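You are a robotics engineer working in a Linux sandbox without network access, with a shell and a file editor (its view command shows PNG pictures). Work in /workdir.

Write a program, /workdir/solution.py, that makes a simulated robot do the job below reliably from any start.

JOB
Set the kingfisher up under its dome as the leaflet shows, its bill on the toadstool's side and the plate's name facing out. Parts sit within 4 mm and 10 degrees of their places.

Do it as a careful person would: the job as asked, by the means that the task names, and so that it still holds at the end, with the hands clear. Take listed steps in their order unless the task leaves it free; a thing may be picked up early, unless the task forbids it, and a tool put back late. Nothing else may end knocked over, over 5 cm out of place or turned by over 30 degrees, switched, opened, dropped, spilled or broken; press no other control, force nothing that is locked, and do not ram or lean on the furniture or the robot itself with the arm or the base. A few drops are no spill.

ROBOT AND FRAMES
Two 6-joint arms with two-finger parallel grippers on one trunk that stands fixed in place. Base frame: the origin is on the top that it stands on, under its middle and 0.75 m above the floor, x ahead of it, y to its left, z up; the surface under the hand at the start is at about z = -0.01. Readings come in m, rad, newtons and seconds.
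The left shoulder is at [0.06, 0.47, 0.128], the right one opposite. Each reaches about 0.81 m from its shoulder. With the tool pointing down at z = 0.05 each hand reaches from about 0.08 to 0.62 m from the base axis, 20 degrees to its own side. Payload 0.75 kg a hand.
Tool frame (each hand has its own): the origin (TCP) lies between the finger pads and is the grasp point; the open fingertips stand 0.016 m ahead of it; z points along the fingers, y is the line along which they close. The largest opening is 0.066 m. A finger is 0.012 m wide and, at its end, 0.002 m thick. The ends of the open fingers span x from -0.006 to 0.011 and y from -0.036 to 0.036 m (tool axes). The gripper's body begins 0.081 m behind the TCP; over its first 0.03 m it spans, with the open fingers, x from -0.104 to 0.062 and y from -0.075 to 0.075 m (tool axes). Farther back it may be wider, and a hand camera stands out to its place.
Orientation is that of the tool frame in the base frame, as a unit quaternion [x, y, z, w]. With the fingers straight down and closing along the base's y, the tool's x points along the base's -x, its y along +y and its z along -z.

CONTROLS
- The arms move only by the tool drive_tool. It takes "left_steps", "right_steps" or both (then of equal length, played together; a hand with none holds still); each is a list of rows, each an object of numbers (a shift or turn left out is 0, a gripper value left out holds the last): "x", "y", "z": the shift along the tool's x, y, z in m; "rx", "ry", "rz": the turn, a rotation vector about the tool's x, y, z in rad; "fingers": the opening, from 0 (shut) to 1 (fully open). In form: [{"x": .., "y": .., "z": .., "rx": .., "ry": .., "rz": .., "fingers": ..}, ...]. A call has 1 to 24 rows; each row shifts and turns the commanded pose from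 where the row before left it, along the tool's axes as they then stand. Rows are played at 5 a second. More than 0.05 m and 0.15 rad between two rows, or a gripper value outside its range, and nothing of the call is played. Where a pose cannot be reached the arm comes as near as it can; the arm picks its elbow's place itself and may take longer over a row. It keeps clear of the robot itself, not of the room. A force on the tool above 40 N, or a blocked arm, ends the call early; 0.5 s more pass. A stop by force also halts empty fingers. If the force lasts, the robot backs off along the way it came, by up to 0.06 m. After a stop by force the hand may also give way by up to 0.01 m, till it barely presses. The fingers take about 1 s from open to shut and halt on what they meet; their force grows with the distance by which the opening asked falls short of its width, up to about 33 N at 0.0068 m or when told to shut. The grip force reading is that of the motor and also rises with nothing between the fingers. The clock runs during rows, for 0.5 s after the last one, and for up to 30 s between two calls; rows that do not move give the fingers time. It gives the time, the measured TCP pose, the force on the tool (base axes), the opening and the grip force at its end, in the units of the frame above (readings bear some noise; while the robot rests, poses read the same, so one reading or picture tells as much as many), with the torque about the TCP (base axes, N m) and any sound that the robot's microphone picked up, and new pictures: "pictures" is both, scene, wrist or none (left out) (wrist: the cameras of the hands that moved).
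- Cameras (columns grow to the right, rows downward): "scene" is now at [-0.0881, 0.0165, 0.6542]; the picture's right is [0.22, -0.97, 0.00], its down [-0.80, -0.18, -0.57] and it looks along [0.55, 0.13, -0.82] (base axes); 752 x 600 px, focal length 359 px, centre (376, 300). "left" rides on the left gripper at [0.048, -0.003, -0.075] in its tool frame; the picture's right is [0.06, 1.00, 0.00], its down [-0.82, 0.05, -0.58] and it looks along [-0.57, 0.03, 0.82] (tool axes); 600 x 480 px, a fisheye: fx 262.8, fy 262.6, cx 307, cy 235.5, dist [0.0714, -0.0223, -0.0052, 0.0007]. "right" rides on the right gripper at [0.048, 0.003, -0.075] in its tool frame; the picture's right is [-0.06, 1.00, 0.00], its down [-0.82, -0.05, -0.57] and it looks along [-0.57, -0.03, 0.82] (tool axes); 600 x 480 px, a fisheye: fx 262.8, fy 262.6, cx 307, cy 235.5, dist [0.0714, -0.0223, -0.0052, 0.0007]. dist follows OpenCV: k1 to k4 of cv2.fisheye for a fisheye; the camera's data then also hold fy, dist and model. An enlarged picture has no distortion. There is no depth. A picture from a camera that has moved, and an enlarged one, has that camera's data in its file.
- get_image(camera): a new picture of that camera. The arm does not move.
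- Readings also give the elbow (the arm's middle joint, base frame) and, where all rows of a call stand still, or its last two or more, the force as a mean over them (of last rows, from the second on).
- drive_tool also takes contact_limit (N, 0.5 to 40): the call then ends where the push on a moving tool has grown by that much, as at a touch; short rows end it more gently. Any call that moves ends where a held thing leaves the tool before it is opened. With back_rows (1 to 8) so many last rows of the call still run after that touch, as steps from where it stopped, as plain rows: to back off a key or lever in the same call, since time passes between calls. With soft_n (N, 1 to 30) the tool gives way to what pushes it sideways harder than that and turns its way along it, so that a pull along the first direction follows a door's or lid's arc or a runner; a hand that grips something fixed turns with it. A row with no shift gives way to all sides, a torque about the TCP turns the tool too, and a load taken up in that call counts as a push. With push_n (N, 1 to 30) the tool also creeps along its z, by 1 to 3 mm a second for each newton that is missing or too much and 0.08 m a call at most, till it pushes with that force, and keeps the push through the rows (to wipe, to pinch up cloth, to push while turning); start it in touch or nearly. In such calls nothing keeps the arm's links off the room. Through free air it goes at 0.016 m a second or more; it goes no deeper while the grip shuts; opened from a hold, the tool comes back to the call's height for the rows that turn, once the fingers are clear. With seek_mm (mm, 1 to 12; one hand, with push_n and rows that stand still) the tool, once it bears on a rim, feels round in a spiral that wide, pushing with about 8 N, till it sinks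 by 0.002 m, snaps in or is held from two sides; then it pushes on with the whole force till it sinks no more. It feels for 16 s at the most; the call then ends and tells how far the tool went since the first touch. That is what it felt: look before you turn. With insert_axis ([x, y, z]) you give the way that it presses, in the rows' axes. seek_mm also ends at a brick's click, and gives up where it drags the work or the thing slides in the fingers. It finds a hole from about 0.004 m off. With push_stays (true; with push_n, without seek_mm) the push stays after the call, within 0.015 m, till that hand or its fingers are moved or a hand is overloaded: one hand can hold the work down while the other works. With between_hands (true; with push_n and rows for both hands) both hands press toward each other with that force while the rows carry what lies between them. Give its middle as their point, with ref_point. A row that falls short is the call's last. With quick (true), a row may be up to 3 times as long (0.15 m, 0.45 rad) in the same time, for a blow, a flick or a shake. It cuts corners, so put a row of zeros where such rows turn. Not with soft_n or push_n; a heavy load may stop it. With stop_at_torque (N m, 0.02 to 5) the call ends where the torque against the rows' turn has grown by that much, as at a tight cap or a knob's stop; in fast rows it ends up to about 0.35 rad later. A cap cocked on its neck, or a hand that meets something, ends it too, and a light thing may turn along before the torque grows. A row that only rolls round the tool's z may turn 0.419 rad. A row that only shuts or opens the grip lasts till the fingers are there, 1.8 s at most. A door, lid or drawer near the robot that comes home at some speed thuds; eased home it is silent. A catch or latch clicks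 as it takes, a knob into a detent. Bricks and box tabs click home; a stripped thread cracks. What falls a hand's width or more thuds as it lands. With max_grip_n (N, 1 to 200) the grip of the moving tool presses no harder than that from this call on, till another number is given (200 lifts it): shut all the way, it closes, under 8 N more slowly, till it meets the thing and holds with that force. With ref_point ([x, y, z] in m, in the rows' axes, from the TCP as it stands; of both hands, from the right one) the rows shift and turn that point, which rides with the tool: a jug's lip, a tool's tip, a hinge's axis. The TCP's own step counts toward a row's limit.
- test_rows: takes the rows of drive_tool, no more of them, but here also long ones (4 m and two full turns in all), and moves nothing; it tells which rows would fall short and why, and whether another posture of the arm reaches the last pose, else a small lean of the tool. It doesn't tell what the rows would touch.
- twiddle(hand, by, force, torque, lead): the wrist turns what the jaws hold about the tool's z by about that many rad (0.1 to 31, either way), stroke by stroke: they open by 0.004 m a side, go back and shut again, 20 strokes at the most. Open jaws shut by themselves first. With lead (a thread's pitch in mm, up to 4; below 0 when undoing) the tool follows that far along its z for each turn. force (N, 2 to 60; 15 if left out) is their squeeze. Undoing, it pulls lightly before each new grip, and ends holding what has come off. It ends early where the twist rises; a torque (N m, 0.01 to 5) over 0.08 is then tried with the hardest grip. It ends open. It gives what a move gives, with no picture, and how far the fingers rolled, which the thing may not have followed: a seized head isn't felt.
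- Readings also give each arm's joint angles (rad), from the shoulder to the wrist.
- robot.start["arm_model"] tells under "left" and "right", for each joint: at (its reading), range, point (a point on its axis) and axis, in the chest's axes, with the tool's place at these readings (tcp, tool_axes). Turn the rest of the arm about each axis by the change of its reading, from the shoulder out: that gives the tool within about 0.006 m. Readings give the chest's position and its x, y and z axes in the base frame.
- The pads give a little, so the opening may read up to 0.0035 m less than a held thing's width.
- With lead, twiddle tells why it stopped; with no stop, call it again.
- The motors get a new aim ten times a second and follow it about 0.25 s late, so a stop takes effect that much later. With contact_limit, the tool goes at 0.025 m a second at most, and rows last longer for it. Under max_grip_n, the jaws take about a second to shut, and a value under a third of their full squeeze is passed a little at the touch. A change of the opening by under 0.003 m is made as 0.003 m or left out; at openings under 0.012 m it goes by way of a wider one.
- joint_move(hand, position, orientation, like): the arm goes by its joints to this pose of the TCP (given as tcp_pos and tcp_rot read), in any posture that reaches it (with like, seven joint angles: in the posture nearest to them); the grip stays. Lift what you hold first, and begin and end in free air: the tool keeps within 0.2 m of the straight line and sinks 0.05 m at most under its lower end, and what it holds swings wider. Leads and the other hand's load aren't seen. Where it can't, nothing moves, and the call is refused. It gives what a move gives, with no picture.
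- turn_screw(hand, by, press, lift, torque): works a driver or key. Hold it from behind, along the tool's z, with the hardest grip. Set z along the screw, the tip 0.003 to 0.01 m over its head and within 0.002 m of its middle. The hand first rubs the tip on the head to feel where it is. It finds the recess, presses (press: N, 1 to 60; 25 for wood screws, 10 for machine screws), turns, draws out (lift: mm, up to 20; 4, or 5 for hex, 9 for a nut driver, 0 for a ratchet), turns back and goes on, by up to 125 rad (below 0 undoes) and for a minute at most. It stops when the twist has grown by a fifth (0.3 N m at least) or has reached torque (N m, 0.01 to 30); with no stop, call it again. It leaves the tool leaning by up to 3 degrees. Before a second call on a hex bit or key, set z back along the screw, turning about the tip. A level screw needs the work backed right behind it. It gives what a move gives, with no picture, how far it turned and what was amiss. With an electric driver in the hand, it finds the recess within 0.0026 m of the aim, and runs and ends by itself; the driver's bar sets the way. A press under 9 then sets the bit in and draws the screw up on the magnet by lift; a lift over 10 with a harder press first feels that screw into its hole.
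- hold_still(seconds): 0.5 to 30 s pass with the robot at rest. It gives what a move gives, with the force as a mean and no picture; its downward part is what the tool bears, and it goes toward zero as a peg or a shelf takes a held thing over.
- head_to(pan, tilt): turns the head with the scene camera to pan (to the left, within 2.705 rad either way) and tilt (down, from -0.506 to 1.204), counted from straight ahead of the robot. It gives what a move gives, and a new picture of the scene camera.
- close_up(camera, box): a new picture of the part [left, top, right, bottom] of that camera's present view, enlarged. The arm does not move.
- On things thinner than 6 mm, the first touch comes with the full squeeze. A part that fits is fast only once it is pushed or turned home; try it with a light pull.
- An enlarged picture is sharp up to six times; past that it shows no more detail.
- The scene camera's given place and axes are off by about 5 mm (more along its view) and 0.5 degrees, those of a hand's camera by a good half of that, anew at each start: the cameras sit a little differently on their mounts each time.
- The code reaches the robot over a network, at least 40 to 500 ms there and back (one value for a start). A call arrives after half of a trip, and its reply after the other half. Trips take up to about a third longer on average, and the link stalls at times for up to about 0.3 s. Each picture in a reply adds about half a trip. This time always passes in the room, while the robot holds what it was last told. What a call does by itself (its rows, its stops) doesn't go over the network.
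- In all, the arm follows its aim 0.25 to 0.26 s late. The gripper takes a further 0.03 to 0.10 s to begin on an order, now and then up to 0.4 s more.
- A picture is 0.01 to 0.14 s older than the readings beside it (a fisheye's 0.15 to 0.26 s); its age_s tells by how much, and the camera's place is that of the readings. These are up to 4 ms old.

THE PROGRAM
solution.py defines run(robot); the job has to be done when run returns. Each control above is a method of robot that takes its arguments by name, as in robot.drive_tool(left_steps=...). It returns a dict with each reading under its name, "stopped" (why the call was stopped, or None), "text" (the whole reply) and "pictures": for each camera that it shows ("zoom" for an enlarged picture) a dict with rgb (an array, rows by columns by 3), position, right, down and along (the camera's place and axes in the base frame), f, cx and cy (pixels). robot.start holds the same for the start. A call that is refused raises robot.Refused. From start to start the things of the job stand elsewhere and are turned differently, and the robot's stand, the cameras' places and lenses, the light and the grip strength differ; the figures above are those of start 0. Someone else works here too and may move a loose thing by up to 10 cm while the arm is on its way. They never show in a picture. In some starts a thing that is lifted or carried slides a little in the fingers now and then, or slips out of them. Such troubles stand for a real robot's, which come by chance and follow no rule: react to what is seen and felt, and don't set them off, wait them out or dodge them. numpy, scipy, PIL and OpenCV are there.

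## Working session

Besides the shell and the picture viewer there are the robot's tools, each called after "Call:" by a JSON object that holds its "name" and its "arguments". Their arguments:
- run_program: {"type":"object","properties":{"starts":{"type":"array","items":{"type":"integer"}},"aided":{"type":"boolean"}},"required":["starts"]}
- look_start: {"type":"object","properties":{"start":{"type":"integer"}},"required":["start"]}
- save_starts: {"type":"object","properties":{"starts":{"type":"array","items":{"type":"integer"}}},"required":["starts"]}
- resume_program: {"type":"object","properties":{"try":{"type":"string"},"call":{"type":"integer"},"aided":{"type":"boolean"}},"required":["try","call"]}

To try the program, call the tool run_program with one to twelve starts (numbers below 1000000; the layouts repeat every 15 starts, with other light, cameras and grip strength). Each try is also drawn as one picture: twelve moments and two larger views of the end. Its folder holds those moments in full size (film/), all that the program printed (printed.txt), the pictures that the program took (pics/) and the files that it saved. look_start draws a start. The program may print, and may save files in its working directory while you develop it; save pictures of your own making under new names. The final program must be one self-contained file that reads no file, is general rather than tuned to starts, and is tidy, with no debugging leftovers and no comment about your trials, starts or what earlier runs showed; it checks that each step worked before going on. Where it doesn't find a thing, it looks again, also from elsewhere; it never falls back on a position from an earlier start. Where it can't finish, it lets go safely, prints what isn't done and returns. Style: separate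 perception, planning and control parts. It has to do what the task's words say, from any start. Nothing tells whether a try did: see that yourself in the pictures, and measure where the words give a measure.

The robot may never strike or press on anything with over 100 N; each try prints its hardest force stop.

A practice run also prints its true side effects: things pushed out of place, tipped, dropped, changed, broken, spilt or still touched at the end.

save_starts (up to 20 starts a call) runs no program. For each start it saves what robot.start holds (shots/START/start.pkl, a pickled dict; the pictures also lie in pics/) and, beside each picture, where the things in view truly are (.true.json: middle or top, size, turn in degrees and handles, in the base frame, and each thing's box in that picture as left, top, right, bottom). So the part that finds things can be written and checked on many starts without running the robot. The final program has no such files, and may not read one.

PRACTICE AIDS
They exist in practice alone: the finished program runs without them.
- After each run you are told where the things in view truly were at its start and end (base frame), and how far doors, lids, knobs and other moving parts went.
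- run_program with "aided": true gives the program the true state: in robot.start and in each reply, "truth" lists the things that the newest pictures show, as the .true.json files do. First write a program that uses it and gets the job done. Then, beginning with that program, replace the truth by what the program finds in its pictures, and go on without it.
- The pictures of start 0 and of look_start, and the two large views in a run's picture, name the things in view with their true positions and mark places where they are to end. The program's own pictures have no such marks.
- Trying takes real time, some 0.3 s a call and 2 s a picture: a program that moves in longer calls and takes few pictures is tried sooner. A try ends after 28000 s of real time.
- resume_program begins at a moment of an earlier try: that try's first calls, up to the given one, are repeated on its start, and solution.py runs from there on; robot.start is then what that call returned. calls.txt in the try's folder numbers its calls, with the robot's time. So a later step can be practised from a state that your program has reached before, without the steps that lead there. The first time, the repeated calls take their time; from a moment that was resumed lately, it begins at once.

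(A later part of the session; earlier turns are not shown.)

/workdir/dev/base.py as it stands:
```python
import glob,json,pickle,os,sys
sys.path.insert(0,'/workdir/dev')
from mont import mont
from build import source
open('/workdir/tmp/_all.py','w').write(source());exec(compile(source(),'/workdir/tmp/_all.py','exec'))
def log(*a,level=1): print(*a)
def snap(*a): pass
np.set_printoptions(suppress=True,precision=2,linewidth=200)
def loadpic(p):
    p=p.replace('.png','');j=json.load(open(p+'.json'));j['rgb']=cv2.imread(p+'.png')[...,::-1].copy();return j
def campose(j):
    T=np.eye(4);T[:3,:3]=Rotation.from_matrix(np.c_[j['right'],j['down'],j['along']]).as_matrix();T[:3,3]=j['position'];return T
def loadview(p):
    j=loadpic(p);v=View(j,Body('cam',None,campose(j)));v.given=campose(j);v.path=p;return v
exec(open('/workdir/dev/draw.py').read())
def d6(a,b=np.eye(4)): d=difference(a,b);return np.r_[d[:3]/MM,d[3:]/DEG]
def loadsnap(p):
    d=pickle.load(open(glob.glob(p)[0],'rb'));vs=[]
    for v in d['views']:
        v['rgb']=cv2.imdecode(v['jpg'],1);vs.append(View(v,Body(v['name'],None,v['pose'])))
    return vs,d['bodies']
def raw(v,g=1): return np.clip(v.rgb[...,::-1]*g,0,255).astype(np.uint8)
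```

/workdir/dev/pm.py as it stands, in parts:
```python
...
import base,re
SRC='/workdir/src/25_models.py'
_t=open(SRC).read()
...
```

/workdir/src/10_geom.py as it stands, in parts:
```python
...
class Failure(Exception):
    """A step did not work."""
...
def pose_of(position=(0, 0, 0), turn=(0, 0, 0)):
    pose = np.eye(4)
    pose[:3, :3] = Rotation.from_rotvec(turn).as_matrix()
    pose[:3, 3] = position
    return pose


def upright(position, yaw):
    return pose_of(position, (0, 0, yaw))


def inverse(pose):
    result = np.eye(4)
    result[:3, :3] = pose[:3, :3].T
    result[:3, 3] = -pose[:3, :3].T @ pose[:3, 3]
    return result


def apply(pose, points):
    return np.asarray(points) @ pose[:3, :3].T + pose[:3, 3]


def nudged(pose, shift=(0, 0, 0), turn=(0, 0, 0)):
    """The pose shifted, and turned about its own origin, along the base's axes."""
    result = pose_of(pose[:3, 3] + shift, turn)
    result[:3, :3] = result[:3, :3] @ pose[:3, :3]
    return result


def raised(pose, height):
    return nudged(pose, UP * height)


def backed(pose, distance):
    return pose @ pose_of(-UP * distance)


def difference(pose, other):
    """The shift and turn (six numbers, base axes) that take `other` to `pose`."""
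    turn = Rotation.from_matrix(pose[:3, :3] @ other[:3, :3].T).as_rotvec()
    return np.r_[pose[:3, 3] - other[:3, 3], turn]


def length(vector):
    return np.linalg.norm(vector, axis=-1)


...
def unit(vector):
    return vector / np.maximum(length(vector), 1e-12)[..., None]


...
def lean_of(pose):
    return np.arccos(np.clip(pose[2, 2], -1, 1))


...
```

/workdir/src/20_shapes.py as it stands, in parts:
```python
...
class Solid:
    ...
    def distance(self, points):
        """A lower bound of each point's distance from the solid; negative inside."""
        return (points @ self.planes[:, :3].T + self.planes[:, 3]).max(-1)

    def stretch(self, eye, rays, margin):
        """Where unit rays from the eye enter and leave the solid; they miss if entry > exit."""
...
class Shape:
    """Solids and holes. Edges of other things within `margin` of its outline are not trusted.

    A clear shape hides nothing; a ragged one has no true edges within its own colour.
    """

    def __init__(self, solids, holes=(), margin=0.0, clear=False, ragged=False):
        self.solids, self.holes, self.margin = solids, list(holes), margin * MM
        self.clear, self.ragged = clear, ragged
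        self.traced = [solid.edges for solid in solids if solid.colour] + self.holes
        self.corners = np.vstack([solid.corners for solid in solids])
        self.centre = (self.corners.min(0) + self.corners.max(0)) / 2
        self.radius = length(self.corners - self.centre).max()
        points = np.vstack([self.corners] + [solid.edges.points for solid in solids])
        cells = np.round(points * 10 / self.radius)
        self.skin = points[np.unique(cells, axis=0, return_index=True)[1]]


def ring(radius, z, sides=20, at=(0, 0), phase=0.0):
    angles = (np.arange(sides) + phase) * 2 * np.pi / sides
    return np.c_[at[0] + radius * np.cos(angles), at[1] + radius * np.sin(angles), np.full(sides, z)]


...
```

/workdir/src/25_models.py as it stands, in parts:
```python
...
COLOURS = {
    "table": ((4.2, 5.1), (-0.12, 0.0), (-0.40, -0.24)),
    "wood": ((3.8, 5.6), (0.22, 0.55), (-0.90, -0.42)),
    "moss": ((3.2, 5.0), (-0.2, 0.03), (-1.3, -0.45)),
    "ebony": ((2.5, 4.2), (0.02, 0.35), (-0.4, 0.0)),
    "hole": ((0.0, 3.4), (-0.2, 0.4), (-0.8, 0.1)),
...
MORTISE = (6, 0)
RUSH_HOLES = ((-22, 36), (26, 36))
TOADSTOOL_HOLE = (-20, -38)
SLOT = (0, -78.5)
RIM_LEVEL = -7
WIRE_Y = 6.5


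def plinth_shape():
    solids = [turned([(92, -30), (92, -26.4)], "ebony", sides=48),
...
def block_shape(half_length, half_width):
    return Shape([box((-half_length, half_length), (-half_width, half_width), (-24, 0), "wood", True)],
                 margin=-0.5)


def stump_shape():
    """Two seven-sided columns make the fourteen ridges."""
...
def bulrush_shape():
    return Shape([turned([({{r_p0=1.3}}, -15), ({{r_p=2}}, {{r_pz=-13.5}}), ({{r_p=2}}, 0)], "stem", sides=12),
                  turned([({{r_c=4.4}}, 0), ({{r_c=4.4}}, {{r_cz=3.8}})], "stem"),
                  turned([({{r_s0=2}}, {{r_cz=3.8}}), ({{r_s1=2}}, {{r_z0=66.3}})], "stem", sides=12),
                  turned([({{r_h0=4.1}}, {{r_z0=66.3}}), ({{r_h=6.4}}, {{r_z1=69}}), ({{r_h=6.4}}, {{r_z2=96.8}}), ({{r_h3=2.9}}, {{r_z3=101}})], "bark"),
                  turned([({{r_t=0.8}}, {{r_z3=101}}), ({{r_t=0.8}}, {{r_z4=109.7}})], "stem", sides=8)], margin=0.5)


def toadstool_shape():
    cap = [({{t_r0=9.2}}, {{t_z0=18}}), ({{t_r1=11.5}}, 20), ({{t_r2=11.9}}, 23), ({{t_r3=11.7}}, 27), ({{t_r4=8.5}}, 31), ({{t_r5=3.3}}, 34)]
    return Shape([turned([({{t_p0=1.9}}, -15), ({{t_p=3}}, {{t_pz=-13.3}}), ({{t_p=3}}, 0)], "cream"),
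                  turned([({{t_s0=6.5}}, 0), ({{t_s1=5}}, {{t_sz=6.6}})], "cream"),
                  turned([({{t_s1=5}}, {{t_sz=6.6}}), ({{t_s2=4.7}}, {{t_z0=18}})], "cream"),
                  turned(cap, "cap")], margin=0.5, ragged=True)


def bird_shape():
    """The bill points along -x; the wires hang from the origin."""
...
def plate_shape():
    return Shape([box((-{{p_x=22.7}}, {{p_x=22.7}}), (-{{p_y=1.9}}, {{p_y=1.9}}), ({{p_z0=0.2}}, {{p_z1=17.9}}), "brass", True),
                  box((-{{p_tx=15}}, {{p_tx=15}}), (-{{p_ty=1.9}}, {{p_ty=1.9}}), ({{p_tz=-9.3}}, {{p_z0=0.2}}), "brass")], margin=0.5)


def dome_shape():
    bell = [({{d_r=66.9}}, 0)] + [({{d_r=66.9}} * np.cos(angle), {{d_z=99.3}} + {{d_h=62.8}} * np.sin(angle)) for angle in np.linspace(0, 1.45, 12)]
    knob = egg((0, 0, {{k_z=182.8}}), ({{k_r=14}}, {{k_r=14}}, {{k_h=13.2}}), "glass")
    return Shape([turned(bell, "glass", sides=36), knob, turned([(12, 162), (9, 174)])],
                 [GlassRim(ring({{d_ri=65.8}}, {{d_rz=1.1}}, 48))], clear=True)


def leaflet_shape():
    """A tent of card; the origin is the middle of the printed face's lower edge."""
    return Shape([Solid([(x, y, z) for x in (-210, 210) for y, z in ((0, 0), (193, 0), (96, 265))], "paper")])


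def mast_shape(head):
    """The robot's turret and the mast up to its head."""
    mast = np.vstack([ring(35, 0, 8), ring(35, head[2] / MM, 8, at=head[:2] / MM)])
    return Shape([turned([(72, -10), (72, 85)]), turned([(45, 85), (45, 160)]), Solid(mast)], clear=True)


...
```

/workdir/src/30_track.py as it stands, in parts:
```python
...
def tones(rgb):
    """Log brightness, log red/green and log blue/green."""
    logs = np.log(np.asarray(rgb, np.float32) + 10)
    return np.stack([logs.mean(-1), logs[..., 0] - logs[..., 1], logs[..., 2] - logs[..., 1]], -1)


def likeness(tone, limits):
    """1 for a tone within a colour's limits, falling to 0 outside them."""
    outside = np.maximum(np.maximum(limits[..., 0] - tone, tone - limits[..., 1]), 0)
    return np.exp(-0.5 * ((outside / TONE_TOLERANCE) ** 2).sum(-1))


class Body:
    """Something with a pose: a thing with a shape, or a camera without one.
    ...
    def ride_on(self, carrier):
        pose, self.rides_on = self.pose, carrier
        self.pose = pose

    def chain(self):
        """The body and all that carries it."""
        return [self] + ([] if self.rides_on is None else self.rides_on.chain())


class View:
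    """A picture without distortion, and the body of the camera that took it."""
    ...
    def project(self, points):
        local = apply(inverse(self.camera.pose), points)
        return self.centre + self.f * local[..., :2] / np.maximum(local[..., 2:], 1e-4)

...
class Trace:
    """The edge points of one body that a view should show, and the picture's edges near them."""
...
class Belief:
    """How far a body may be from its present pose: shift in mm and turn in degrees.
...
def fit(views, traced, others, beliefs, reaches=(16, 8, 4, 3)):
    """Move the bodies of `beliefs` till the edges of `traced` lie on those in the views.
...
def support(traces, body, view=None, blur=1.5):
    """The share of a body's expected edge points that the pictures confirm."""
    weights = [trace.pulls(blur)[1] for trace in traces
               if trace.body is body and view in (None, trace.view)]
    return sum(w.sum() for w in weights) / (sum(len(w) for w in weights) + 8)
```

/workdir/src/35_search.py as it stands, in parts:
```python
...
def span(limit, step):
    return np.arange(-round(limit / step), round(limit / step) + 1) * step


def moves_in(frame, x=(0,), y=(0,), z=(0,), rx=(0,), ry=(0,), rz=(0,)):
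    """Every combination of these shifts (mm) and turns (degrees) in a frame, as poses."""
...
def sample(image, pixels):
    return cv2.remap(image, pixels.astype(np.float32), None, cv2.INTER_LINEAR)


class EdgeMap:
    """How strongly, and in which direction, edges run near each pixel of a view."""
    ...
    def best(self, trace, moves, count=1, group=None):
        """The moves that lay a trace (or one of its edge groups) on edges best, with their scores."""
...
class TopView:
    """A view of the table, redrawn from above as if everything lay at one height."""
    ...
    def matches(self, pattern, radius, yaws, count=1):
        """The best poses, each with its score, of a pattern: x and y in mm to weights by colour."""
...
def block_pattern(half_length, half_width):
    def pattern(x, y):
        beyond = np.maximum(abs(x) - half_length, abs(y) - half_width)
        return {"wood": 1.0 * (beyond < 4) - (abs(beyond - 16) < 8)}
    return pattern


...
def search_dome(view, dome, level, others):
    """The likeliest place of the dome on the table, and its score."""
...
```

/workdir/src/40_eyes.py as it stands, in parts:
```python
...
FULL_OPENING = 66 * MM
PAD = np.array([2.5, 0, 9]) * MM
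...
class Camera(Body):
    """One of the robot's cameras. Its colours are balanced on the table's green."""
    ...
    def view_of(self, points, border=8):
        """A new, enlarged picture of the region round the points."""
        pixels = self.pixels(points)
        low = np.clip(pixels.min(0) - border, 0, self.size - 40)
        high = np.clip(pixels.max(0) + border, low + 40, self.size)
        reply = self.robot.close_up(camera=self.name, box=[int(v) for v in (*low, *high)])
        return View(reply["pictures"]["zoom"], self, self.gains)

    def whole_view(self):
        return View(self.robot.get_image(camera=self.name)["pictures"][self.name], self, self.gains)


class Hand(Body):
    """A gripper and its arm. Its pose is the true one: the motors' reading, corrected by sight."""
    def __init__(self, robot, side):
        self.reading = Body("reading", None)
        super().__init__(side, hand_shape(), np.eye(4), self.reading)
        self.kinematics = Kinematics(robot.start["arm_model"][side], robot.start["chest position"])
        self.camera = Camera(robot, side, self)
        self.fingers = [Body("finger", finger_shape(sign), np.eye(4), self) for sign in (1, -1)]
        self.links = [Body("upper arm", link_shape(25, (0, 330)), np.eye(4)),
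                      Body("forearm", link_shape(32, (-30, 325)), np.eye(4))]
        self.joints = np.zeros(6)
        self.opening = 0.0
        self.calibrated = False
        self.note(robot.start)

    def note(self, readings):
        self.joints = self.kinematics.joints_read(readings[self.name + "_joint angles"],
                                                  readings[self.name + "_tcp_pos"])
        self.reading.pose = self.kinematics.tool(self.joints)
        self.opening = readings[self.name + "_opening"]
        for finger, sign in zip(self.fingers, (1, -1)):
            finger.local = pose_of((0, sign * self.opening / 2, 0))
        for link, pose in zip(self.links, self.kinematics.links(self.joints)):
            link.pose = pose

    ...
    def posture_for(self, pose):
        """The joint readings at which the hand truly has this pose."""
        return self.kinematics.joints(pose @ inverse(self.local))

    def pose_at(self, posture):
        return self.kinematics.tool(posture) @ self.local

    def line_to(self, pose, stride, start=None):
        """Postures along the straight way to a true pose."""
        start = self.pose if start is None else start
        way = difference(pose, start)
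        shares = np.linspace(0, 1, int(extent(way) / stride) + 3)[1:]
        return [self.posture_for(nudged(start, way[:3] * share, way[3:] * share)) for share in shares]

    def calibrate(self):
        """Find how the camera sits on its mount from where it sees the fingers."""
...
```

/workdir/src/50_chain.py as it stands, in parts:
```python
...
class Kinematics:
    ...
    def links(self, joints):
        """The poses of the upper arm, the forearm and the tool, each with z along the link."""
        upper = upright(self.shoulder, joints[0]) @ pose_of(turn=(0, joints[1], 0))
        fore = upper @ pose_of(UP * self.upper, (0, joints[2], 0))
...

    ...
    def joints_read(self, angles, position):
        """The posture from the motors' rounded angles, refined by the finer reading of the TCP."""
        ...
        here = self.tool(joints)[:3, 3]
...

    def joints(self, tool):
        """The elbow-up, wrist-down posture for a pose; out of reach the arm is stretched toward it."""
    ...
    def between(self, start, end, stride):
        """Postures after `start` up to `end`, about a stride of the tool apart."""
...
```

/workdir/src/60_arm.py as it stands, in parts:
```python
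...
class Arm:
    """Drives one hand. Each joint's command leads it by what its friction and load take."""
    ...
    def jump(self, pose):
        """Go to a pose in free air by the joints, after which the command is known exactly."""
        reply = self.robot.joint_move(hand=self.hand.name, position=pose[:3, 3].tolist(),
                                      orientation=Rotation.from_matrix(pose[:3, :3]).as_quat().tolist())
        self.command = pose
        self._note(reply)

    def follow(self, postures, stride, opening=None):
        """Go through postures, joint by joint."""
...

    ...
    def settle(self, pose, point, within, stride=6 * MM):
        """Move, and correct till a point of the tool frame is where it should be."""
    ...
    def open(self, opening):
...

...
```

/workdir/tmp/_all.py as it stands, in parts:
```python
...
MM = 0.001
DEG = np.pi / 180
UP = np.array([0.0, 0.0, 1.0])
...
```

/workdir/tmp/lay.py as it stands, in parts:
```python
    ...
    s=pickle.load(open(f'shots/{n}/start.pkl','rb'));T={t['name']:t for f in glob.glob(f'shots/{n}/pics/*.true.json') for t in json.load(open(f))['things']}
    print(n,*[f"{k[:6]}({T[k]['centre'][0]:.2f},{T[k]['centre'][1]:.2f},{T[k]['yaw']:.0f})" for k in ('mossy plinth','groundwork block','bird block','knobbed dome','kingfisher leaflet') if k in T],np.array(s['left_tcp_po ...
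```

```bash
cd /workdir && cat >> src/35_search.py <<'E'
def best_fit(view, body, others, mover, poses, shift, turn, reaches):
    """Fit a body from each pose of the mover in turn; keep the best and return its support."""
    results = []
    for rank, pose in enumerate(poses):
        mover.pose = pose
        traces = fit([view], [body], others, [Belief(mover, shift, turn)], reaches)
        results.append((support(traces, body) - 0.02 * (rank > 0), mover.pose))
    log("    best_fit", body.name, [round(float(r[0]), 2) for r in results], level=2)  # DEV
    score, mover.pose = max(results, key=lambda result: result[0])
    return score


def search_near(view, body, others, mover, frame, stages):
    """Poses of the mover that lay the body on edges. Each stage is an edge group and moves in a frame."""
    edges, start, frame = EdgeMap(view, 1.5), mover.pose, inverse(body.pose) @ frame
    poses = [start]
    for group, ranges in stages:
        found = []
        for pose in poses:
            mover.pose = pose
            for move, _ in edges.best(Trace(view, body, others), moves_in(body.pose @ frame, **ranges), 3, group):
                found.append((move if mover in body.chain() else inverse(move)) @ pose)
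        poses = found
    mover.pose = start
    return [start] + poses


def orient(view, host, riders, yaws):
    """Turn a host by the yaw at which its holes and its riders lie on their own colours."""
    spots = [(apply(host.pose, hole.corners.mean(0)), "hole", 1 + len(hole.points) / 20)
             for hole in host.shape.holes]
    spots += [(apply(rider.pose, solid.centre), solid.colour, 1.0) for rider in riders
              for solid in rider.shape.solids if solid.centre[2] > 0 and solid.radius > 8 * MM]
    moves, tone, scores = moves_in(host.pose, rz=yaws), tones(view.smooth), np.zeros(len(yaws))
    for point, colour, weight in spots:
        share = cv2.blur(likeness(tone, np.array(COLOURS[colour])).astype(np.float32), (5, 5))
        scores += weight * sample(share, view.project(moves[None, :, :3] @ np.r_[point, 1]))[0]
    log("    orient", host.name, yaws[scores.argmax()], np.sort(scores)[::-1][[0, 1, min(30, len(yaws) - 1)]], level=2)  # DEV
    host.pose = moves[scores.argmax()] @ host.pose


E
cat > src/45_bench.py <<'E'
# ----------------------------------------------------------------------------
# Perception: everything on the table
# ----------------------------------------------------------------------------

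HOST_SEEN = 0.42
PART_SEEN = 0.25
DOME_SEEN = 0.6
KNOB_FIRST = [(1, dict(x=span(24, 0.8), y=span(24, 0.8), z=span(12, 4))),
              (None, dict(z=span(4.5, 1.5), rx=span(8, 0.4), ry=span(8, 0.4)))]


class Bench:
    """Keeps the poses of all things, in the frame in which the scene camera sees them."""

    def __init__(self, robot):
        self.scene = Camera(robot, "scene")
        self.hands = [Hand(robot, side) for side in ("left", "right")]
        self.level = -10 * MM
        self.mast = Body("mast", mast_shape(self.scene.pose[:3, 3]))
        self.plinth = Body("plinth", plinth_shape())
        self.blocks = [Body("groundwork block", block_shape(85, 25)), Body("bird block", block_shape(105, 30))]
        self.leaflet = Body("leaflet", leaflet_shape())
        self.dome = Body("dome", dome_shape())

        def stocked(name, shape, block, x, lean=0):
            return Body(name, shape, pose_of((x * MM, 0, 0), (0, lean * DEG, 0)), self.blocks[block])

        self.bulrushes = [stocked("bulrush", bulrush_shape(), 0, x) for x in (-60, 0)]
        self.toadstool = stocked("toadstool", toadstool_shape(), 0, 60)
        self.stump = stocked("stump", stump_shape(), 1, -75)
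        self.bird = stocked("bird", bird_shape(), 1, 0, lean=-5)
        self.plate = stocked("plate", plate_shape(), 1, 75)
        self.parts = [self.stump, *self.bulrushes, self.toadstool, self.bird, self.plate]

    def things(self):
        return [self.plinth, *self.blocks, self.leaflet, self.dome, *self.parts]

    def robot_bodies(self):
        return [body for hand in self.hands for body in hand.bodies()]

    def riders(self, host):
        return [part for part in self.parts if host in part.chain()[1:]]

    def survey(self):
        """Find everything afresh with the scene camera."""
        whole = self.scene.whole_view()
        found = TopView(whole, self.level + 25 * MM).matches(plinth_pattern, 0.095, [0], 2)
        self._find_host(whole, self.plinth, [raised(pose, 5 * MM) for pose, _ in found], np.arange(360))
        self.level = self.plinth.pose[2, 3] + self.plinth.shape.corners[:, 2].min()
        top, taken = TopView(whole, self.level + 12 * MM), self.plinth
        for block in self.blocks:
            pattern = block_pattern(*block.shape.corners.max(0)[:2] / MM)
            poses = [raised(pose, 12 * MM) for pose, _ in top.matches(pattern, 0.14, np.arange(0, 180, 5) * DEG, 4)
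                     if length((pose - taken.pose)[:2, 3]) < 0.05 or True]
            poses = [pose for pose in poses if length((pose - taken.pose)[:2, 3]) > 0.05]
            self._find_host(whole, block, poses, (0, 180))
            taken = block
        found = TopView(whole, self.level).matches(leaflet_pattern, 0.27, np.arange(0, 360, 4) * DEG, 3)
        score = best_fit(whole, self.leaflet, self.robot_bodies(), self.leaflet, [pose for pose, _ in found],
                         (15, 15, 2), (0.3, 0.3, 4), (12, 6, 3))
        log("leaflet", score, d6(self.leaflet.pose))  # DEV
        if self.dome.rides_on not in self.hands:
            self._find_dome(whole)
        snap("whole", [whole], fit([whole], self.things(), self.robot_bodies(), [], (3,)), self.things() + self.robot_bodies())  # DEV

    def _find_host(self, whole, host, poses, yaws):
        """Fit the plinth or a block, and the parts that stand in it."""
        riders, others = self.riders(host), self.robot_bodies()
        best_fit(whole, host, others, host, poses, (10, 10, 0.1), (0.01, 0.01, 5), (10, 6, 3))
        corners = apply(host.pose, host.shape.corners)
        tallest = max([0] + [rider.shape.corners[:, 2].max() for rider in riders])
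        view = self.scene.view_of(np.vstack([corners, corners + UP * tallest * 0.9]))
        belief = Belief(host, (10, 10, 10 if host is self.plinth else 2), (0.5, 0.5, 3))
        fit([view], [host], others, [belief], (24, 12, 6, 3))
        orient(view, host, riders, yaws)
        fit([view], [host], riders + others, [Belief(host, 2, (0.3, 0.3, 3))], (8, 4, 3))
        traces = fit([view], [host] + riders, others, [loosely_seated(rider) for rider in riders], (8, 4, 3))
        log(host.name, d6(host.pose), [(b.name, round(float(support(traces, b)), 2)) for b in [host] + riders])  # DEV
        snap(host.name, [view], traces, [host] + riders + others)  # DEV
        if support(traces, host) < HOST_SEEN:
            raise Failure(f"the {host.name} is not to be seen")

    def _find_dome(self, whole):
        dome, others = self.dome, self.things() + self.robot_bodies()
        if dome.rides_on is None:
            dome.pose, _ = search_dome(whole, dome, self.level, others)
        view = self.scene.view_of(apply(dome.pose, dome.shape.corners), 15)
        poses = search_near(view, dome, others, dome, dome.pose, [(None, dict(x=span(25, 0.7), y=span(25, 0.7)))])
        score = best_fit(view, dome, others, dome, poses, 2, (0.5, 0.5, 0.01), (8, 4, 3))
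        log("dome", score, d6(dome.pose))  # DEV
        snap("dome", [view], fit([view], [dome], others, [], (3,)), others)  # DEV
        if score < DOME_SEEN:
            raise Failure("the dome is not to be seen")

    def look(self, hand, part, host, search=False, both=False):
        """Refit the hand against the host, and the part, in a new picture from the hand's camera.

        With `search` the hand may be far from where it is believed to be; with `both` the
        scene camera helps. A loose part is its own host.
        """
        marks, others = host.chain()[::-1], self.things() + self.robot_bodies()
        ground = marks[0]
        around = apply(ground.pose, ground.shape.skin)
        around = around[length((around - part.pose[:3, 3])[:, :2]) < (0.25 if search else 0.085)]
        corners = apply(part.pose, part.shape.corners)
        views = [hand.camera.view_of(np.vstack([corners, around]), 35 if search else 15)]
        if both:
            views.append(self.scene.view_of(np.vstack([corners, apply(ground.pose, ground.shape.corners)])))
            fit(views[1:], [ground], others, [Belief(ground, (2, 2, 0.05), (0.03, 0.03, 0.5))], (8, 4, 3))
        if part is self.dome and both:
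            self._refit_hand(views[1], hand, part, others, search)
        else:
            self._refit_hand(views[0], hand, ground, others, search)
        beliefs = [Belief(hand, 3, 1)] + [Belief(mark, 0.3, 1) for mark in marks[1:]]
        if part is not host:
            self._refit_part(views[0], hand, part, others)
            held = Belief(part, 1.5, (3, 3, 0.01 if part.shape.round else 3), pose_of(part.shape.centre))
            beliefs.append(held if part.rides_on is hand else loosely_seated(part))
            marks = marks + [part]
        traces = fit(views, marks, others, beliefs, (8, 5, 3, 3))
        log(part.name, "sup", np.array([support(traces, x, v) * 100 for x in marks for v in views]).astype(int), "at", d6(inverse(host.pose) @ part.pose), "held", d6(inverse(part.pose) @ hand.pose @ pose_of(PAD))[:3], "corr", d6(hand.local), round(hand.opening / MM, 1), hand.force)  # DEV
        snap(part.name, views, traces, others)  # DEV
        if support(traces, ground) < (DOME_SEEN if ground is self.dome else HOST_SEEN):
            raise Failure(f"the {ground.name} is not where it was")
        if support(traces, part) < PART_SEEN:
            raise Failure(f"the {part.name} is not where it was")

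    def _refit_hand(self, view, hand, mark, others, search):
        """Correct the hand's pose by one thing that a view shows."""
        start = hand.pose
        if not search and best_fit(view, mark, others, hand, [start], 4, 1.5, (14, 7, 4)) > 0.55 + 0.2 * mark.shape.clear:
            return
        hand.pose, frame = start, view.camera.pose.copy()
        if mark is self.dome and view.camera is hand.camera:
            frame[:3, 3], stages = apply(mark.pose, UP * KNOB * MM), KNOB_FIRST
        else:
            frame[:3, 3] = mark.pose[:3, 3]
            stages = [(None, dict(x=span(30, 1.5), y=span(30, 1.5), z=span(8, 8), rz=span(5, 2.5)))]
        best_fit(view, mark, others, hand, search_near(view, mark, others, hand, frame, stages), 6, 2, (20, 10, 5, 3))

    def _refit_part(self, view, hand, part, others):
        """Find a part again that may have slid in the fingers or settled in its seat."""
        if part is self.dome:
            frame, stages = view.camera.pose.copy(), KNOB_FIRST
            frame[:3, 3] = apply(part.pose, UP * KNOB * MM)
        elif part.rides_on is hand:
            frame = hand.pose @ pose_of(PAD)
            stages = [(None, dict(x=span(10, 1), z=span(10, 1), ry=span(21, 1.5)))]
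        else:
            frame = part.pose
            stages = [(None, dict(z=span(10, 1), rx=span(9, 1), ry=span(9, 1)))]
        poses = search_near(view, part, others, part, frame, stages)
        best_fit(view, part, others, part, poses, 2, (3, 3, 0.01 if part.shape.round else 3), (12, 6, 3))


def loosely_seated(part):
    return Belief(part, (0.7, 0.7, 1.5), (3, 3, 0.01 if part.shape.round else 2))


E
python3 - <<'E'
def sub(f,a,b,n=1):
    s=open(f).read();assert a in s,(f,a);open(f,'w').write(s.replace(a,b) if n==0 else s.replace(a,b,n))
sub('src/45_bench.py','''            poses = [raised(pose, 12 * MM) for pose, _ in top.matches(pattern, 0.14, np.arange(0, 180, 5) * DEG, 4)
                     if length((pose - taken.pose)[:2, 3]) < 0.05 or True]
            poses = [pose for pose in poses if length((pose - taken.pose)[:2, 3]) > 0.05]
''','''            found = top.matches(pattern, 0.14, np.arange(0, 180, 5) * DEG, 4)
            poses = [raised(pose, 12 * MM) for pose, _ in found if length((pose - taken.pose)[:2, 3]) > 0.05]
''')
sub('src/20_shapes.py','''margin=0.0, clear=False, ragged=False):''','margin=0.0, clear=False, ragged=False, lathed=False):')
sub('src/20_shapes.py','self.clear, self.ragged = clear, ragged','self.clear, self.ragged, self.lathed = clear, ragged, lathed')
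sub('src/20_shapes.py','within its own colour.\n','within its own colour;\n    a lathed one is the same whichever way it is turned about its z.\n')
sub('src/45_bench.py','shape.round','shape.lathed',0)
sub('src/25_models.py','"stem", sides=8)], margin=0.5)','"stem", sides=8)], margin=0.5, lathed=True)')
sub('src/25_models.py','"cap")], margin=0.5, ragged=True)','"cap")], margin=0.5, ragged=True, lathed=True)')
sub('src/25_models.py','48))], clear=True)','48))], clear=True, lathed=True)')
sub('src/25_models.py','{{k_z=182.8}}','KNOB');sub('src/25_models.py','WIRE_Y = 6.5\n','WIRE_Y = 6.5\nSTUMP_HEIGHT = 32\nKNOB = 182.8\n')
sub('src/40_eyes.py','''        self.joints = self.kinematics.joints_read(readings[self.name + "_joint angles"],
                                                  readings[self.name + "_tcp_pos"])
''','''        self.angles = list(readings[self.name + "_joint angles"])
        self.joints = self.kinematics.joints_read(self.angles, readings[self.name + "_tcp_pos"])
''')
sub('src/40_eyes.py','        self.joints = np.zeros(6)\n        self.opening = 0.0\n','        self.angles, self.joints, self.opening = [], np.zeros(6), 0.0\n')
sub('src/60_arm.py','position=pose[:3, 3].tolist(),\n','position=pose[:3, 3].tolist(), like=self.hand.angles,\n')
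open('dev/sub.py','w').write('''def sub(f,a,b,n=1):
    import glob;f=glob.glob('/workdir/src/*'+f+'*')[0] if '/' not in f else f
    s=open(f).read();assert a in s,(f,a);open(f,'w').write(s.replace(a,b) if n==0 else s.replace(a,b,n))
def cut(f,a,b,new):
    import glob;f=glob.glob('/workdir/src/*'+f+'*')[0] if '/' not in f else f
    s=open(f).read();i=s.index(a);j=s.index(b,i+1) if b else len(s);open(f,'w').write(s[:i]+new+s[j:])
''')
E
cat > src/55_plan.py <<'E'
# ----------------------------------------------------------------------------
# Planning: the steps, the grips and the ways between them
# ----------------------------------------------------------------------------

HOVER = 60 * MM


def grasp(point, heading, tilt):
    """The tool with its pads at a point (mm), fingers leaning by `tilt` toward a heading (degrees)."""
    return (upright(np.array(point) * MM, heading * DEG) @ pose_of(turn=(0, np.pi - tilt * DEG, 0))
            @ pose_of(-PAD))


@dataclass
class Grip:
    """The ways to take a part, best tilt first, with its width there (mm) and the squeeze (N)."""

    point: tuple
    headings: tuple
    tilts: tuple
    width: float
    force: float

    def opening(self, play):
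        return min((self.width + play) * MM, FULL_OPENING)


@dataclass
class Step:
    """A part, its place on its host, and how deep it goes in there (m)."""

    part: Body
    host: Body
    seat: np.ndarray
    peg: float
    grip: Grip

    def error(self):
        """How far the part's middle is from its place, and by what angle it is turned from it."""
        off = inverse(self.host.pose @ self.seat) @ self.part.pose
        middle = self.part.shape.centre * ((0, 0, 1) if self.part.shape.lathed else 1)
        angle = lean_of(off) if self.part.shape.lathed else length(difference(off, IDENTITY)[3:])
        return length(apply(off, middle) - middle), angle

    def is_done(self):
        off = inverse(self.host.pose @ self.seat) @ self.part.pose
        return (self.part.rides_on is self.host and off[2, 3] < 2.2 * MM and length(off[:2, 3]) < 3.6 * MM
                and self.error()[1] < 9 * DEG)


def leaflet_steps(bench):
    """The steps in the leaflet's order."""
    def step(part, host, place, level, peg, grip):
        return Step(part, host, pose_of(np.array([*place, level]) * MM), peg * MM, grip)

    all_round, plinth = tuple(range(0, 360, 15)), bench.plinth
    between_ridges = tuple((np.arange(14) + 0.5) * 360 / 14)
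    by_the_head = Grip((0, 0, 84), all_round, (25, 35, 15), 12.2, 15)
    return [step(bench.stump, plinth, MORTISE, 0, 15, Grip((0, 0, 23), between_ridges, (18, 28, 8), 28.6, 25)),
            step(bench.bulrushes[0], plinth, RUSH_HOLES[1], 0, 15, by_the_head),
            step(bench.bulrushes[1], plinth, RUSH_HOLES[0], 0, 15, by_the_head),
            step(bench.toadstool, plinth, TOADSTOOL_HOLE, 0, 15, Grip((0, 0, 24), all_round, (30, 20, 40), 22.7, 15)),
            step(bench.bird, bench.stump, (0, 0), STUMP_HEIGHT, 14, Grip((-19, 0, 60), (0,), (28, 35, 20), 21.9, 22)),
            step(bench.plate, plinth, SLOT, RIM_LEVEL, 9, Grip((0, 0, 12), (90,), (30, 20, 10, 0), 45.1, 20)),
            step(bench.dome, plinth, (0, 0), RIM_LEVEL, 7, Grip((0, 0, KNOB - 1), all_round, (-45, -35, -55), 26.2, 200))]


def gap(first, second):
    """About the least distance between two bodies; it is only exact where they are close."""
    centres = apply(first.pose, first.shape.centre) - apply(second.pose, second.shape.centre)
    apart = length(centres) - first.shape.radius - second.shape.radius
    if apart > 0.03:
        return apart
    least = 0.03
    for body, other in ((first, second), (second, first)):
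        points = apply(inverse(other.pose) @ body.pose, body.shape.skin)
        for solid in other.shape.solids:
            near = points[length(points - solid.centre) < solid.radius + least]
            least = solid.distance(near).min(initial=least)
    return least


class Planner:
    """Chooses grips and ways that keep the arm at ease and clear of everything."""

    def __init__(self, bench):
        self.bench = bench
        self.costs = {}

    def choose_grip(self, step):
        """The hand, and its pose in the part's frame, that suit both taking and placing best."""
        self.costs, grip, options = {}, step.grip, []
        for order, hand in enumerate(self.bench.hands):
            for (rank, tilt), heading in itertools.product(enumerate(grip.tilts), grip.headings):
                hold = grasp(grip.point, heading, tilt)
                cost = self._cost(hand, step, step.part.pose, hold, grip.opening(24))
                if np.isfinite(cost):
                    cost += self._best_seat(hand, step, hold, hand.posture_for(step.part.pose @ hold))[0]
                options.append((cost + 0.03 * rank + 0.1 * order, hand, hold))
        cost, hand, hold = min(options, key=lambda option: option[0])
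        log("grip", step.part.name, hand.name, cost, hand.posture_for(step.part.pose @ hold) / DEG, "tilt", 180 - lean_of(hold) / DEG)  # DEV
        if not np.isfinite(cost):
            raise Failure(f"there is no way to take the {step.part.name}")
        return hand, hold

    def choose_seat(self, hand, step):
        """The pose on its host for the held part; a lathed one is turned as suits the arm."""
        self.costs = {}
        cost, seat = self._best_seat(hand, step, inverse(step.part.local), hand.joints)
        log("seat", step.part.name, cost, hand.posture_for(step.host.pose @ seat @ inverse(step.part.local)) / DEG)  # DEV
        if not np.isfinite(cost):
            raise Failure(f"the {step.part.name} cannot be placed as it is held")
        return seat

    def route(self, hand, goal, opening, load):
        """Postures that lead straight up, and then across at the least clear height to above the goal."""
        start, options = hand.pose, []
        for height in np.arange(min(start[2, 3], goal[2, 3]), 0.46, 0.015):
            first, last = (raised(pose, max(height - pose[2, 3], 0)) for pose in (start, goal))
            rise = hand.line_to(first, 0.02)
            across = hand.kinematics.between(rise[-1], hand.posture_for(last), 0.025)
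            if min(map(hand.kinematics.ease, rise + across)) < -0.03:
                continue
            room = 1.0
            for posture in rise[-1:] + across:
                room = min(room, self._room(hand, hand.pose_at(posture), opening, load) / (22 * MM))
            options.append((room, rise, across[-1]))
            if room >= 1:
                break
        room, rise, end = max(options, key=lambda option: option[0], default=(0, None, None))
        log("route", room, height, level=2)  # DEV
        if room < 0.3:
            raise Failure("there is no clear way")
        return rise, end

    def sidestep(self, hand, load):
        """A pose beside the present one from which the load can rise past its neighbours."""
        def room(shift):
            return min(self._room(hand, nudged(hand.pose, shift + UP * height), hand.opening, load)
                       for height in (0.012, 0.03, 0.05))

        shifts = [np.zeros(3), *ring(12 * MM, 0, 8)]
        shift = max(shifts, key=lambda shift: min(room(shift), 8 * MM))
        return nudged(hand.pose, shift + UP * 2 * MM) if shift.any() else None

    def _best_seat(self, hand, step, hold, coming_from):
        options = []
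        for spin in range(0, 360, 15) if step.part.shape.lathed else (0,):
            seat = step.seat @ upright((0, 0, 0), spin * DEG)
            travel = abs(hand.posture_for(step.host.pose @ seat @ hold) - coming_from)[3:].sum()
            cost = self._cost(hand, step, step.host.pose @ seat, hold, step.grip.opening(12))
            options.append((cost + 0.02 * travel, seat))
        return min(options, key=lambda option: option[0])

    def _cost(self, hand, step, place, hold, opening):
        """How awkward it is to work on the part at a place; infinite where it cannot be done."""
        pose = place @ hold
        key = (hand.name, opening, *pose.round(4).ravel())
        if key not in self.costs:
            poses = [pose, backed(pose, HOVER / 2), backed(pose, HOVER), raised(pose, 0.025), raised(pose, 0.06)]
            postures = [hand.posture_for(each) for each in poses + [raised(pose, 0.13)]]
            shares = [min(map(hand.kinematics.ease, postures)) / 0.25]
            if shares[0] > 0:
                shares.append(min(self._working_room(hand, each, opening, step.part) for each in poses))
            self.costs[key] = np.inf
            if min(shares) > 0 and abs(np.diff(postures, axis=0)).max() < 1.5:
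                self.costs[key] = (sum((1 - min(share, 1)) ** 2 for share in shares)
                                   + 0.4 * self._hidden(hand, pose, place, step.part)
                                   + abs(postures[0][3:]) @ (0.03, 0, 0.01))
        return self.costs[key]

    def _figure(self, hand, pose, opening):
        """The fingers, the hand and the forearm as they would be at a pose."""
        fingers = [Body("finger", finger.shape, pose @ pose_of((0, sign * opening / 2, 0)))
                   for finger, sign in zip(hand.fingers, (1, -1))]
        forearm = hand.kinematics.links(hand.posture_for(pose))[1]
        return fingers + [Body("hand", hand.shape, pose), Body("forearm", hand.links[1].shape, forearm)]

    def _obstacles(self, hand, part):
        bodies = self.bench.things() + self.bench.robot_bodies() + [self.bench.mast]
        return [Body(body.name, body.shape, body.pose) for body in bodies
                if body is not part and body not in hand.bodies()]

    def _room(self, hand, pose, opening, load):
        """The least distance of the arm and its load from anything else."""
        figure = self._figure(hand, pose, opening)
        if load is not None:
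            figure.append(Body(load.name, load.shape, pose @ load.local))
        lowest = min(apply(body.pose, body.shape.corners)[:, 2].min() for body in figure)
        return min(lowest - self.bench.level,
                   *(gap(body, other) for other in self._obstacles(hand, load) for body in figure))

    def _working_room(self, hand, pose, opening, part):
        """The least share of the room that fingers and hand should have while they work on a part."""
        low_things = [host.name for host in (self.bench.plinth, *self.bench.blocks)]
        shares, obstacles = [], self._obstacles(hand, part)
        for body in self._figure(hand, pose, opening):
            wanted_low, wanted = (2 * MM, 8 * MM) if body.name == "finger" else (20 * MM, 22 * MM)
            shares.append((apply(body.pose, body.shape.corners)[:, 2].min() - self.bench.level) / wanted_low)
            shares += [gap(body, other) / (wanted_low if other.name in low_things else wanted)
                       for other in obstacles]
        return min(shares)

    def _hidden(self, hand, pose, place, part):
        """The share of a place that other parts would hide from the hand's camera."""
        eye = (pose @ hand.camera.local)[:3, 3]
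        points = apply(place, ring(6, 2, 8) * MM)
        hidden = np.zeros(len(points), bool)
        for other in self.bench.parts:
            if other is not part:
                back = inverse(other.pose)
                for solid in other.shape.solids:
                    entry, leave = solid.stretch(apply(back, eye), unit(points - eye) @ back[:3, :3].T, 0)
                    hidden |= entry < np.minimum(leave, length(points - eye))
        return hidden.mean()


E
cat > src/70_job.py <<'E'
# ----------------------------------------------------------------------------
# Control: doing the steps
# ----------------------------------------------------------------------------

class Fitter:
    """Takes each part from where it stands and sets it in its place."""

    def __init__(self, robot):
        self.bench = Bench(robot)
        self.planner = Planner(self.bench)
        self.arms = {hand: Arm(robot, hand) for hand in self.bench.hands}
        self.hand = self.bench.hands[0]
        self.load = None

    @property
    def arm(self):
        return self.arms[self.hand]

    def begin(self):
        self._ready_hand()
        self.bench.survey()

    def mount(self, step):
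        """Do one step; after a mishap, look at everything afresh and go on from there."""
        trouble = None
        for _ in range(6):
            try:
                if self.load is None:
                    self._pick(step)
                self._place(step)
            except Failure as failure:
                log("FAILURE", failure)  # DEV
                trouble = failure
                self.stand_back()
                self.bench.survey()
            log("RESULT", step.part.name, step.is_done(), d6(inverse(step.host.pose @ step.seat) @ step.part.pose))  # DEV
            if step.is_done():
                return
        raise trouble or Failure(f"the {step.part.name} does not stay in its place")

    def stand_back(self):
        """Draw the hand out of the work and take it out of the scene camera's view."""
        rest = self._rest_pose()
        if self.load is None:
            if self.hand.pose[2, 3] < 0.24:
                self.arm.move(backed(self.hand.pose, 30 * MM), free=False)
        else:
            rest = nudged(self.hand.pose, rest[:3, 3] - self.hand.pose[:3, 3], -UP * self.hand.joints[0])
        self._travel(rest)
        self.arm.jump(self.arm.command)

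    def _rest_pose(self):
        return grasp((320, 540 * np.sign(self.hand.kinematics.shoulder[1]), 250), 0, -15)

    def _ready_hand(self):
        self.arm.jump(self._rest_pose())
        self.hand.calibrate()

    def _travel(self, goal, opening=None):
        widest = max(self.hand.opening, opening or 0)
        rise, end = self.planner.route(self.hand, goal, widest, self.load)
        self.arm.follow(rise + [end], 0.03 if self.load is None else 0.02)
        if opening is not None:
            self.arm.open(opening)

    def _check_hold(self, step):
        """The fingers stand as far apart as the part is wide, or it is no longer between them."""
        if self.hand.opening < 0.5 * step.grip.width * MM:
            self.load = None
            step.part.ride_on(None)
            raise Failure(f"the {step.part.name} has slipped from the fingers")

    def _pick(self, step):
        part, grip = step.part, step.grip
        hand, hold = self.planner.choose_grip(step)
        if hand is not self.hand:
            self.stand_back()
            self.hand = hand
            self._ready_hand()
        host = part.rides_on or part
        self._travel(backed(part.pose @ hold, HOVER), grip.opening(24))
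        self.bench.look(hand, part, host, search=True)
        self.arm.move(backed(part.pose @ hold, HOVER - 10 * MM), 15 * MM)
        self.arm.move(backed(part.pose @ hold, 28 * MM))
        self.bench.look(hand, part, host)
        self.arm.settle(backed(part.pose @ hold, 22 * MM), PAD, 2 * MM)
        for _ in range(3):
            self.arm.settle(part.pose @ hold, PAD, 0.8 * MM)
            self.bench.look(hand, part, host)
            if length(apply(hand.pose, PAD) - apply(part.pose @ hold, PAD)) < 1.5 * MM:
                break
        self.arm.grip(grip.force)
        if abs(hand.opening / MM - grip.width) > 4:
            self.arm.open(grip.opening(24))
            raise Failure(f"the fingers missed the {part.name}")
        part.ride_on(hand)
        self.load = part
        self.arm.move(raised(hand.pose, step.peg + 6 * MM), 3 * MM, free=False)
        self._check_hold(step)
        if host is not part:
            self.bench.look(hand, part, host)
        aside = self.planner.sidestep(hand, part)
        if aside is not None:
            self.arm.move(aside)

    def _place(self, step):
        part, hand = step.part, self.hand
        seat = self.planner.choose_seat(hand, step)
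        self._travel(self._aim(step, seat, step.peg + 25 * MM, 0))
        self._watch(step, search=True)
        for _ in range(4):
            self._line_up(step, seat)
            if self._lower(step, seat):
                break
            self.arm.move(raised(hand.pose, 8 * MM), 3 * MM, free=False)
            self._watch(step, both=True)
        else:
            raise Failure(f"the {part.name} does not go in")
        part.ride_on(step.host)
        self.load = None
        self.arm.open(step.grip.opening(12))
        self.arm.move(backed(hand.pose, 45 * MM))
        self.bench.look(hand, part, step.host, both=part is self.bench.dome)

    def _watch(self, step, search=False, both=False):
        self._check_hold(step)
        self.bench.look(self.hand, step.part, step.host, search, both or step.part is self.bench.dome)

    def _tip_over(self, step, seat):
        """Where the part's tip is, from where it would be with the part at home."""
        tip = UP * step.part.shape.corners[:, 2].min()
        return apply(inverse(step.host.pose @ seat) @ step.part.pose, tip) - tip

    def _aim(self, step, seat, height, slack):
        """The hand's pose with the part at a height over its seat; a lean within `slack` is left alone."""
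        part, goal = step.part, step.host.pose @ seat @ pose_of(UP * height)
        if length(difference(goal, part.pose)[3:]) > slack:
            return goal @ inverse(part.local)
        tip = UP * part.shape.corners[:, 2].min()
        return nudged(self.hand.pose, apply(goal, tip) - apply(part.pose, tip))

    def _line_up(self, step, seat):
        """Come down by stages till the part's tip hovers just over the middle of its hole."""
        for _ in range(9):
            clear = self._tip_over(step, seat)[2] - step.peg
            clear = 2.5 * MM if clear < 16 * MM else max(10 * MM, clear - 60 * MM)
            close = clear < 10 * MM
            tip = apply(step.part.local, UP * step.part.shape.corners[:, 2].min())
            self.arm.settle(self._aim(step, seat, step.peg + clear, 2 * DEG * close), tip,
                            0.5 * MM if close else 1.5 * MM)
            self._watch(step, both=close)
            miss = self._tip_over(step, seat)
            log("  line", clear / MM, miss / MM)  # DEV
            if close and length(miss[:2]) < 0.8 * MM:
                return

    def _lower(self, step, seat):
        """Ease the part down; tell whether it went in."""
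        for height in (step.peg - 4.5 * MM, -1 * MM, -2 * MM):
            way = self._tip_over(step, seat)[2] - height
            self.arm.move(nudged(self.hand.pose, -way * step.host.pose[:3, 2]), 2 * MM, free=False)
            self._watch(step)
            miss = self._tip_over(step, seat)
            log("  lower", height / MM, miss / MM)  # DEV
            if miss[2] > step.peg - 1.5 * MM or length(miss[:2]) > 3.5 * MM:
                return False
            if miss[2] < 1.0 * MM:
                return True
        return miss[2] < 0.6 * step.peg


def run(robot):
    fitter = Fitter(robot)
    steps = leaflet_steps(fitter.bench)
    try:
        fitter.begin()
        for step in steps:
            fitter.mount(step)
        fitter.stand_back()
    except Failure as failure:
        print("Stopped:", failure)
    print("Not done:", [step.part.name for step in steps if not step.is_done()])
E
python3 - <<'E'
import sys;sys.path.insert(0,'dev');from sub import *
sub('45_','        if part is self.dome and both:\n','        if part is self.dome and part.rides_on is hand:\n')
E
cat > tmp/plan.py <<'E'
import sys,time;sys.path.insert(0,'dev')
from base import *
import base
class R: pass
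base.log=lambda *a,level=1:None
for n in map(int,sys.argv[1:]) if sys.argv[1:] else range(15):
    T={t['name']:t for k in (n,n+15,n+30) for f in glob.glob(f'shots/{k}/pics/*.true.json') for t in json.load(open(f))['things']}
    r=R();r.start=pickle.load(open(f'shots/{n}/start.pkl','rb'));B=Bench(r);v=View(r.start['pictures']['scene'],B.scene,B.scene.gains)
    P=lambda k,z:upright((*T[k]['centre'][:2],z),T[k]['yaw']*DEG)
    B.plinth.pose=P('mossy plinth',.02) if 'mossy plinth' in T else upright((*TopView(v,.015).matches(plinth_pattern,.095,[0])[0][0][:2,3],.02),(-130 if n==8 else -90)*DEG)
    B.blocks[0].pose=P('groundwork block',.014);B.blocks[1].pose=P('bird block',.014);B.dome.pose=P('knobbed dome',-.01)
    B.leaflet.pose=TopView(v,-.01).matches(leaflet_pattern,.27,np.arange(0,360,4)*DEG)[0][0]
    pl=Planner(B);o=f'{n:2d}';t0=time.time()
    for s in leaflet_steps(B):
        try:
            h,G=pl.choose_grip(s);q=h.posture_for(s.part.pose@G);c=pl._cost(h,s,s.part.pose,G,s.grip.opening(24));c2,seat=pl._best_seat(h,s,G,q);q2=h.posture_for(s.host.pose@seat@G)
            hd=lambda T:np.arctan2(-T[0,1],T[1,1])/DEG
            o+=f' |{h.name[0]} t{180-lean_of(G)/DEG:.0f} {hd(s.part.pose@G):4.0f} {hd(s.host.pose@seat@G):4.0f} {c*100:2.0f} {c2*100:2.0f}'
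            if s.part is B.dome: o+=f' {q[3:]} {q2[3:]}'
        except Failure as e: o+=' | FAIL';seat=s.seat
        s.part.rides_on=s.host;s.part.local=seat
    print(o,f'{time.time()-t0:.0f}s',flush=True)
E
python3 tmp/plan.py
```

```text
 0 |l t18  -62  -55  1  1 |l t25  -19  -49  0  1 |l t25  -34  -49  0  0 |l t20  -19  -34  2  2 |l t28 -101  -94  4 56 |l t30  -11   -4  4  4 |l t55  135 -169  5 32 [0.92 0.67 1.93] [1.   1.34 1.35] 6s
 1 |l t18  -51  -53  3  4 |l t25  -19  -47  0  1 |l t25  -19  -47  1  1 |l t20  -19  -47  2  1 |l t28  -90  -92  4 57 |l t30   -0   -2  4  5 |l t45  126 -152  4 29 [0.43 0.64 2.54] [0.77 1.56 1.33] 6s
 2 |l t18  -71  -51  3  5 |l t25  -16  -60  1  1 |l t25  -16  -45  0  0 |l t20  -16  -45  2  1 |l t28 -110  -90  4 58 |l t30  -20   -0  4  5 |l t45  131 -165  5 28 [0.54 0.71 2.35] [0.8  1.38 1.38] 6s
 3 |l t18  -55  -53  3  4 |l t25   -4  -47  1  1 |l t25  -19  -47  0  1 |l t20  -49  -62  2  2 |l t28  -94  -92  4 57 |l t30   -4   -2  4  4 |l t45  155 -167  4 30 [0.77 0.99 1.85] [0.82 1.3  1.46] 6s
 4 |l t18  -76  -45  2  4 |l t25  -21  -54  0  0 |l t25  -36  -54  0  0 |l t20  -21  -39  2  2 |l t28 -115  -84  4 59 |l t30  -25    6  4  5 |r t45 -141 -129  4 22 [-0.73  0.61 -2.08] [-0.39  0.68 -2.59] 6s
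 5 |l t18  -61  -54  3  4 |l t25  -11  -48  0  1 |l t25  -11  -48  0  1 |l t20  -11  -48  2  1 |l t28 -100  -93  4 57 |l t20  -10   -3  3  4 |l t45  125 -168  4 27 [0.62 0.65 2.23] [0.81 1.32 1.48] 6s
 6 |l t18  -48  -53  2  4 |l t25  -25  -62  1  1 |l t25  -25  -47  0  1 |l t20  -25  -62  0  1 |l t28  -87  -92  4 59 |l t30    3   -2  4  5 |l t45   72   43  4 28 [-0.73  0.84 -1.99] [-0.76  1.59 -1.3 ] 6s
 7 |l t18  -69  -77  1  2 |l t25  -33  -60  0  1 |l t25  -33  -45  0  1 |l t20  -18  -45  2  2 |l t28  -82  -90  2 56 |l t30    8   -0  4  5 |r t45 -136 -135  5 24 [-0.67  0.56 -2.19] [-0.46  0.72 -2.48] 5s
 8 |l t18  -95  -91  3  4 |l t25  -33  -70  0  1 |l t25  -48  -70  1  1 |l t20  -48  -70  0  2 |l t28 -134 -130  4 59 |l t20  -44  -40  3  3 |l t45   83   35  7 34 [-0.32  0.6  -2.69] [-0.79  1.43 -1.32] 6s
 9 |l t18  -58  -53  3  4 |l t25  -10  -47  1  1 |l t25  -25  -47  0  1 |l t20  -10  -32  2  2 |l t28  -97  -92  4 58 |l t30   -7   -2  4  4 |l t45  129 -152  8 28 [0.5  0.7  2.42] [0.77 1.53 1.32] 7s
10 |l t18  -51  -56  1  1 |l t25  -19  -50  0  1 |l t25  -19  -50  1  1 |l t20  -64  -65  2  2 |l t28  -90  -95  4 57 |l t30   -0   -5  4  5 |l t45  132 -155  4 28 [0.52 0.69 2.39] [0.78 1.53 1.33] 7s
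11 |l t18  -43  -45  2  5 |l t25  -12  -54  0  0 |l t25  -27  -54  1  1 |l t20  -12  -39  2  2 |l t28  -82  -84  4 58 |l t30    8    6  4  5 |l t45   69   36  5 27 [-0.78  1.02 -1.83] [-0.73  1.65 -1.15] 8s
12 |l t18  -77  -72  1  1 |l t25  -21  -55  0  1 |l t25  -36  -55  0  0 |l t20  -36  -55  3  1 |l t20  -90  -85  2 51 |l t20   -0    5  3  3 |r t45  -90 -100  4 26 [0.84 0.77 1.82] [0.36 0.68 2.63] 6s
13 |l t18  -64  -49  0  1 |l t25  -38  -58  0  1 |l t25  -38  -58  0  1 |l t20  -38  -58  0  1 |l t28 -103  -88  3 58 |l t10  -13    2  2  3 |r t45 -139 -148  4 20 [-0.71  0.62 -2.11] [-0.66  0.86 -2.12] 6s
14 |l t18  -37  -52  2  3 |l t25   -7  -46  0  1 |l t25   -7  -46  1  1 |l t20  -37  -61  2  1 |l t28  -76  -91  4 58 |l t30   14   -1  4  4 |l t45   79   44  4 27 [-0.72  0.85 -2.02] [-0.75  1.63 -1.24] 6s
```

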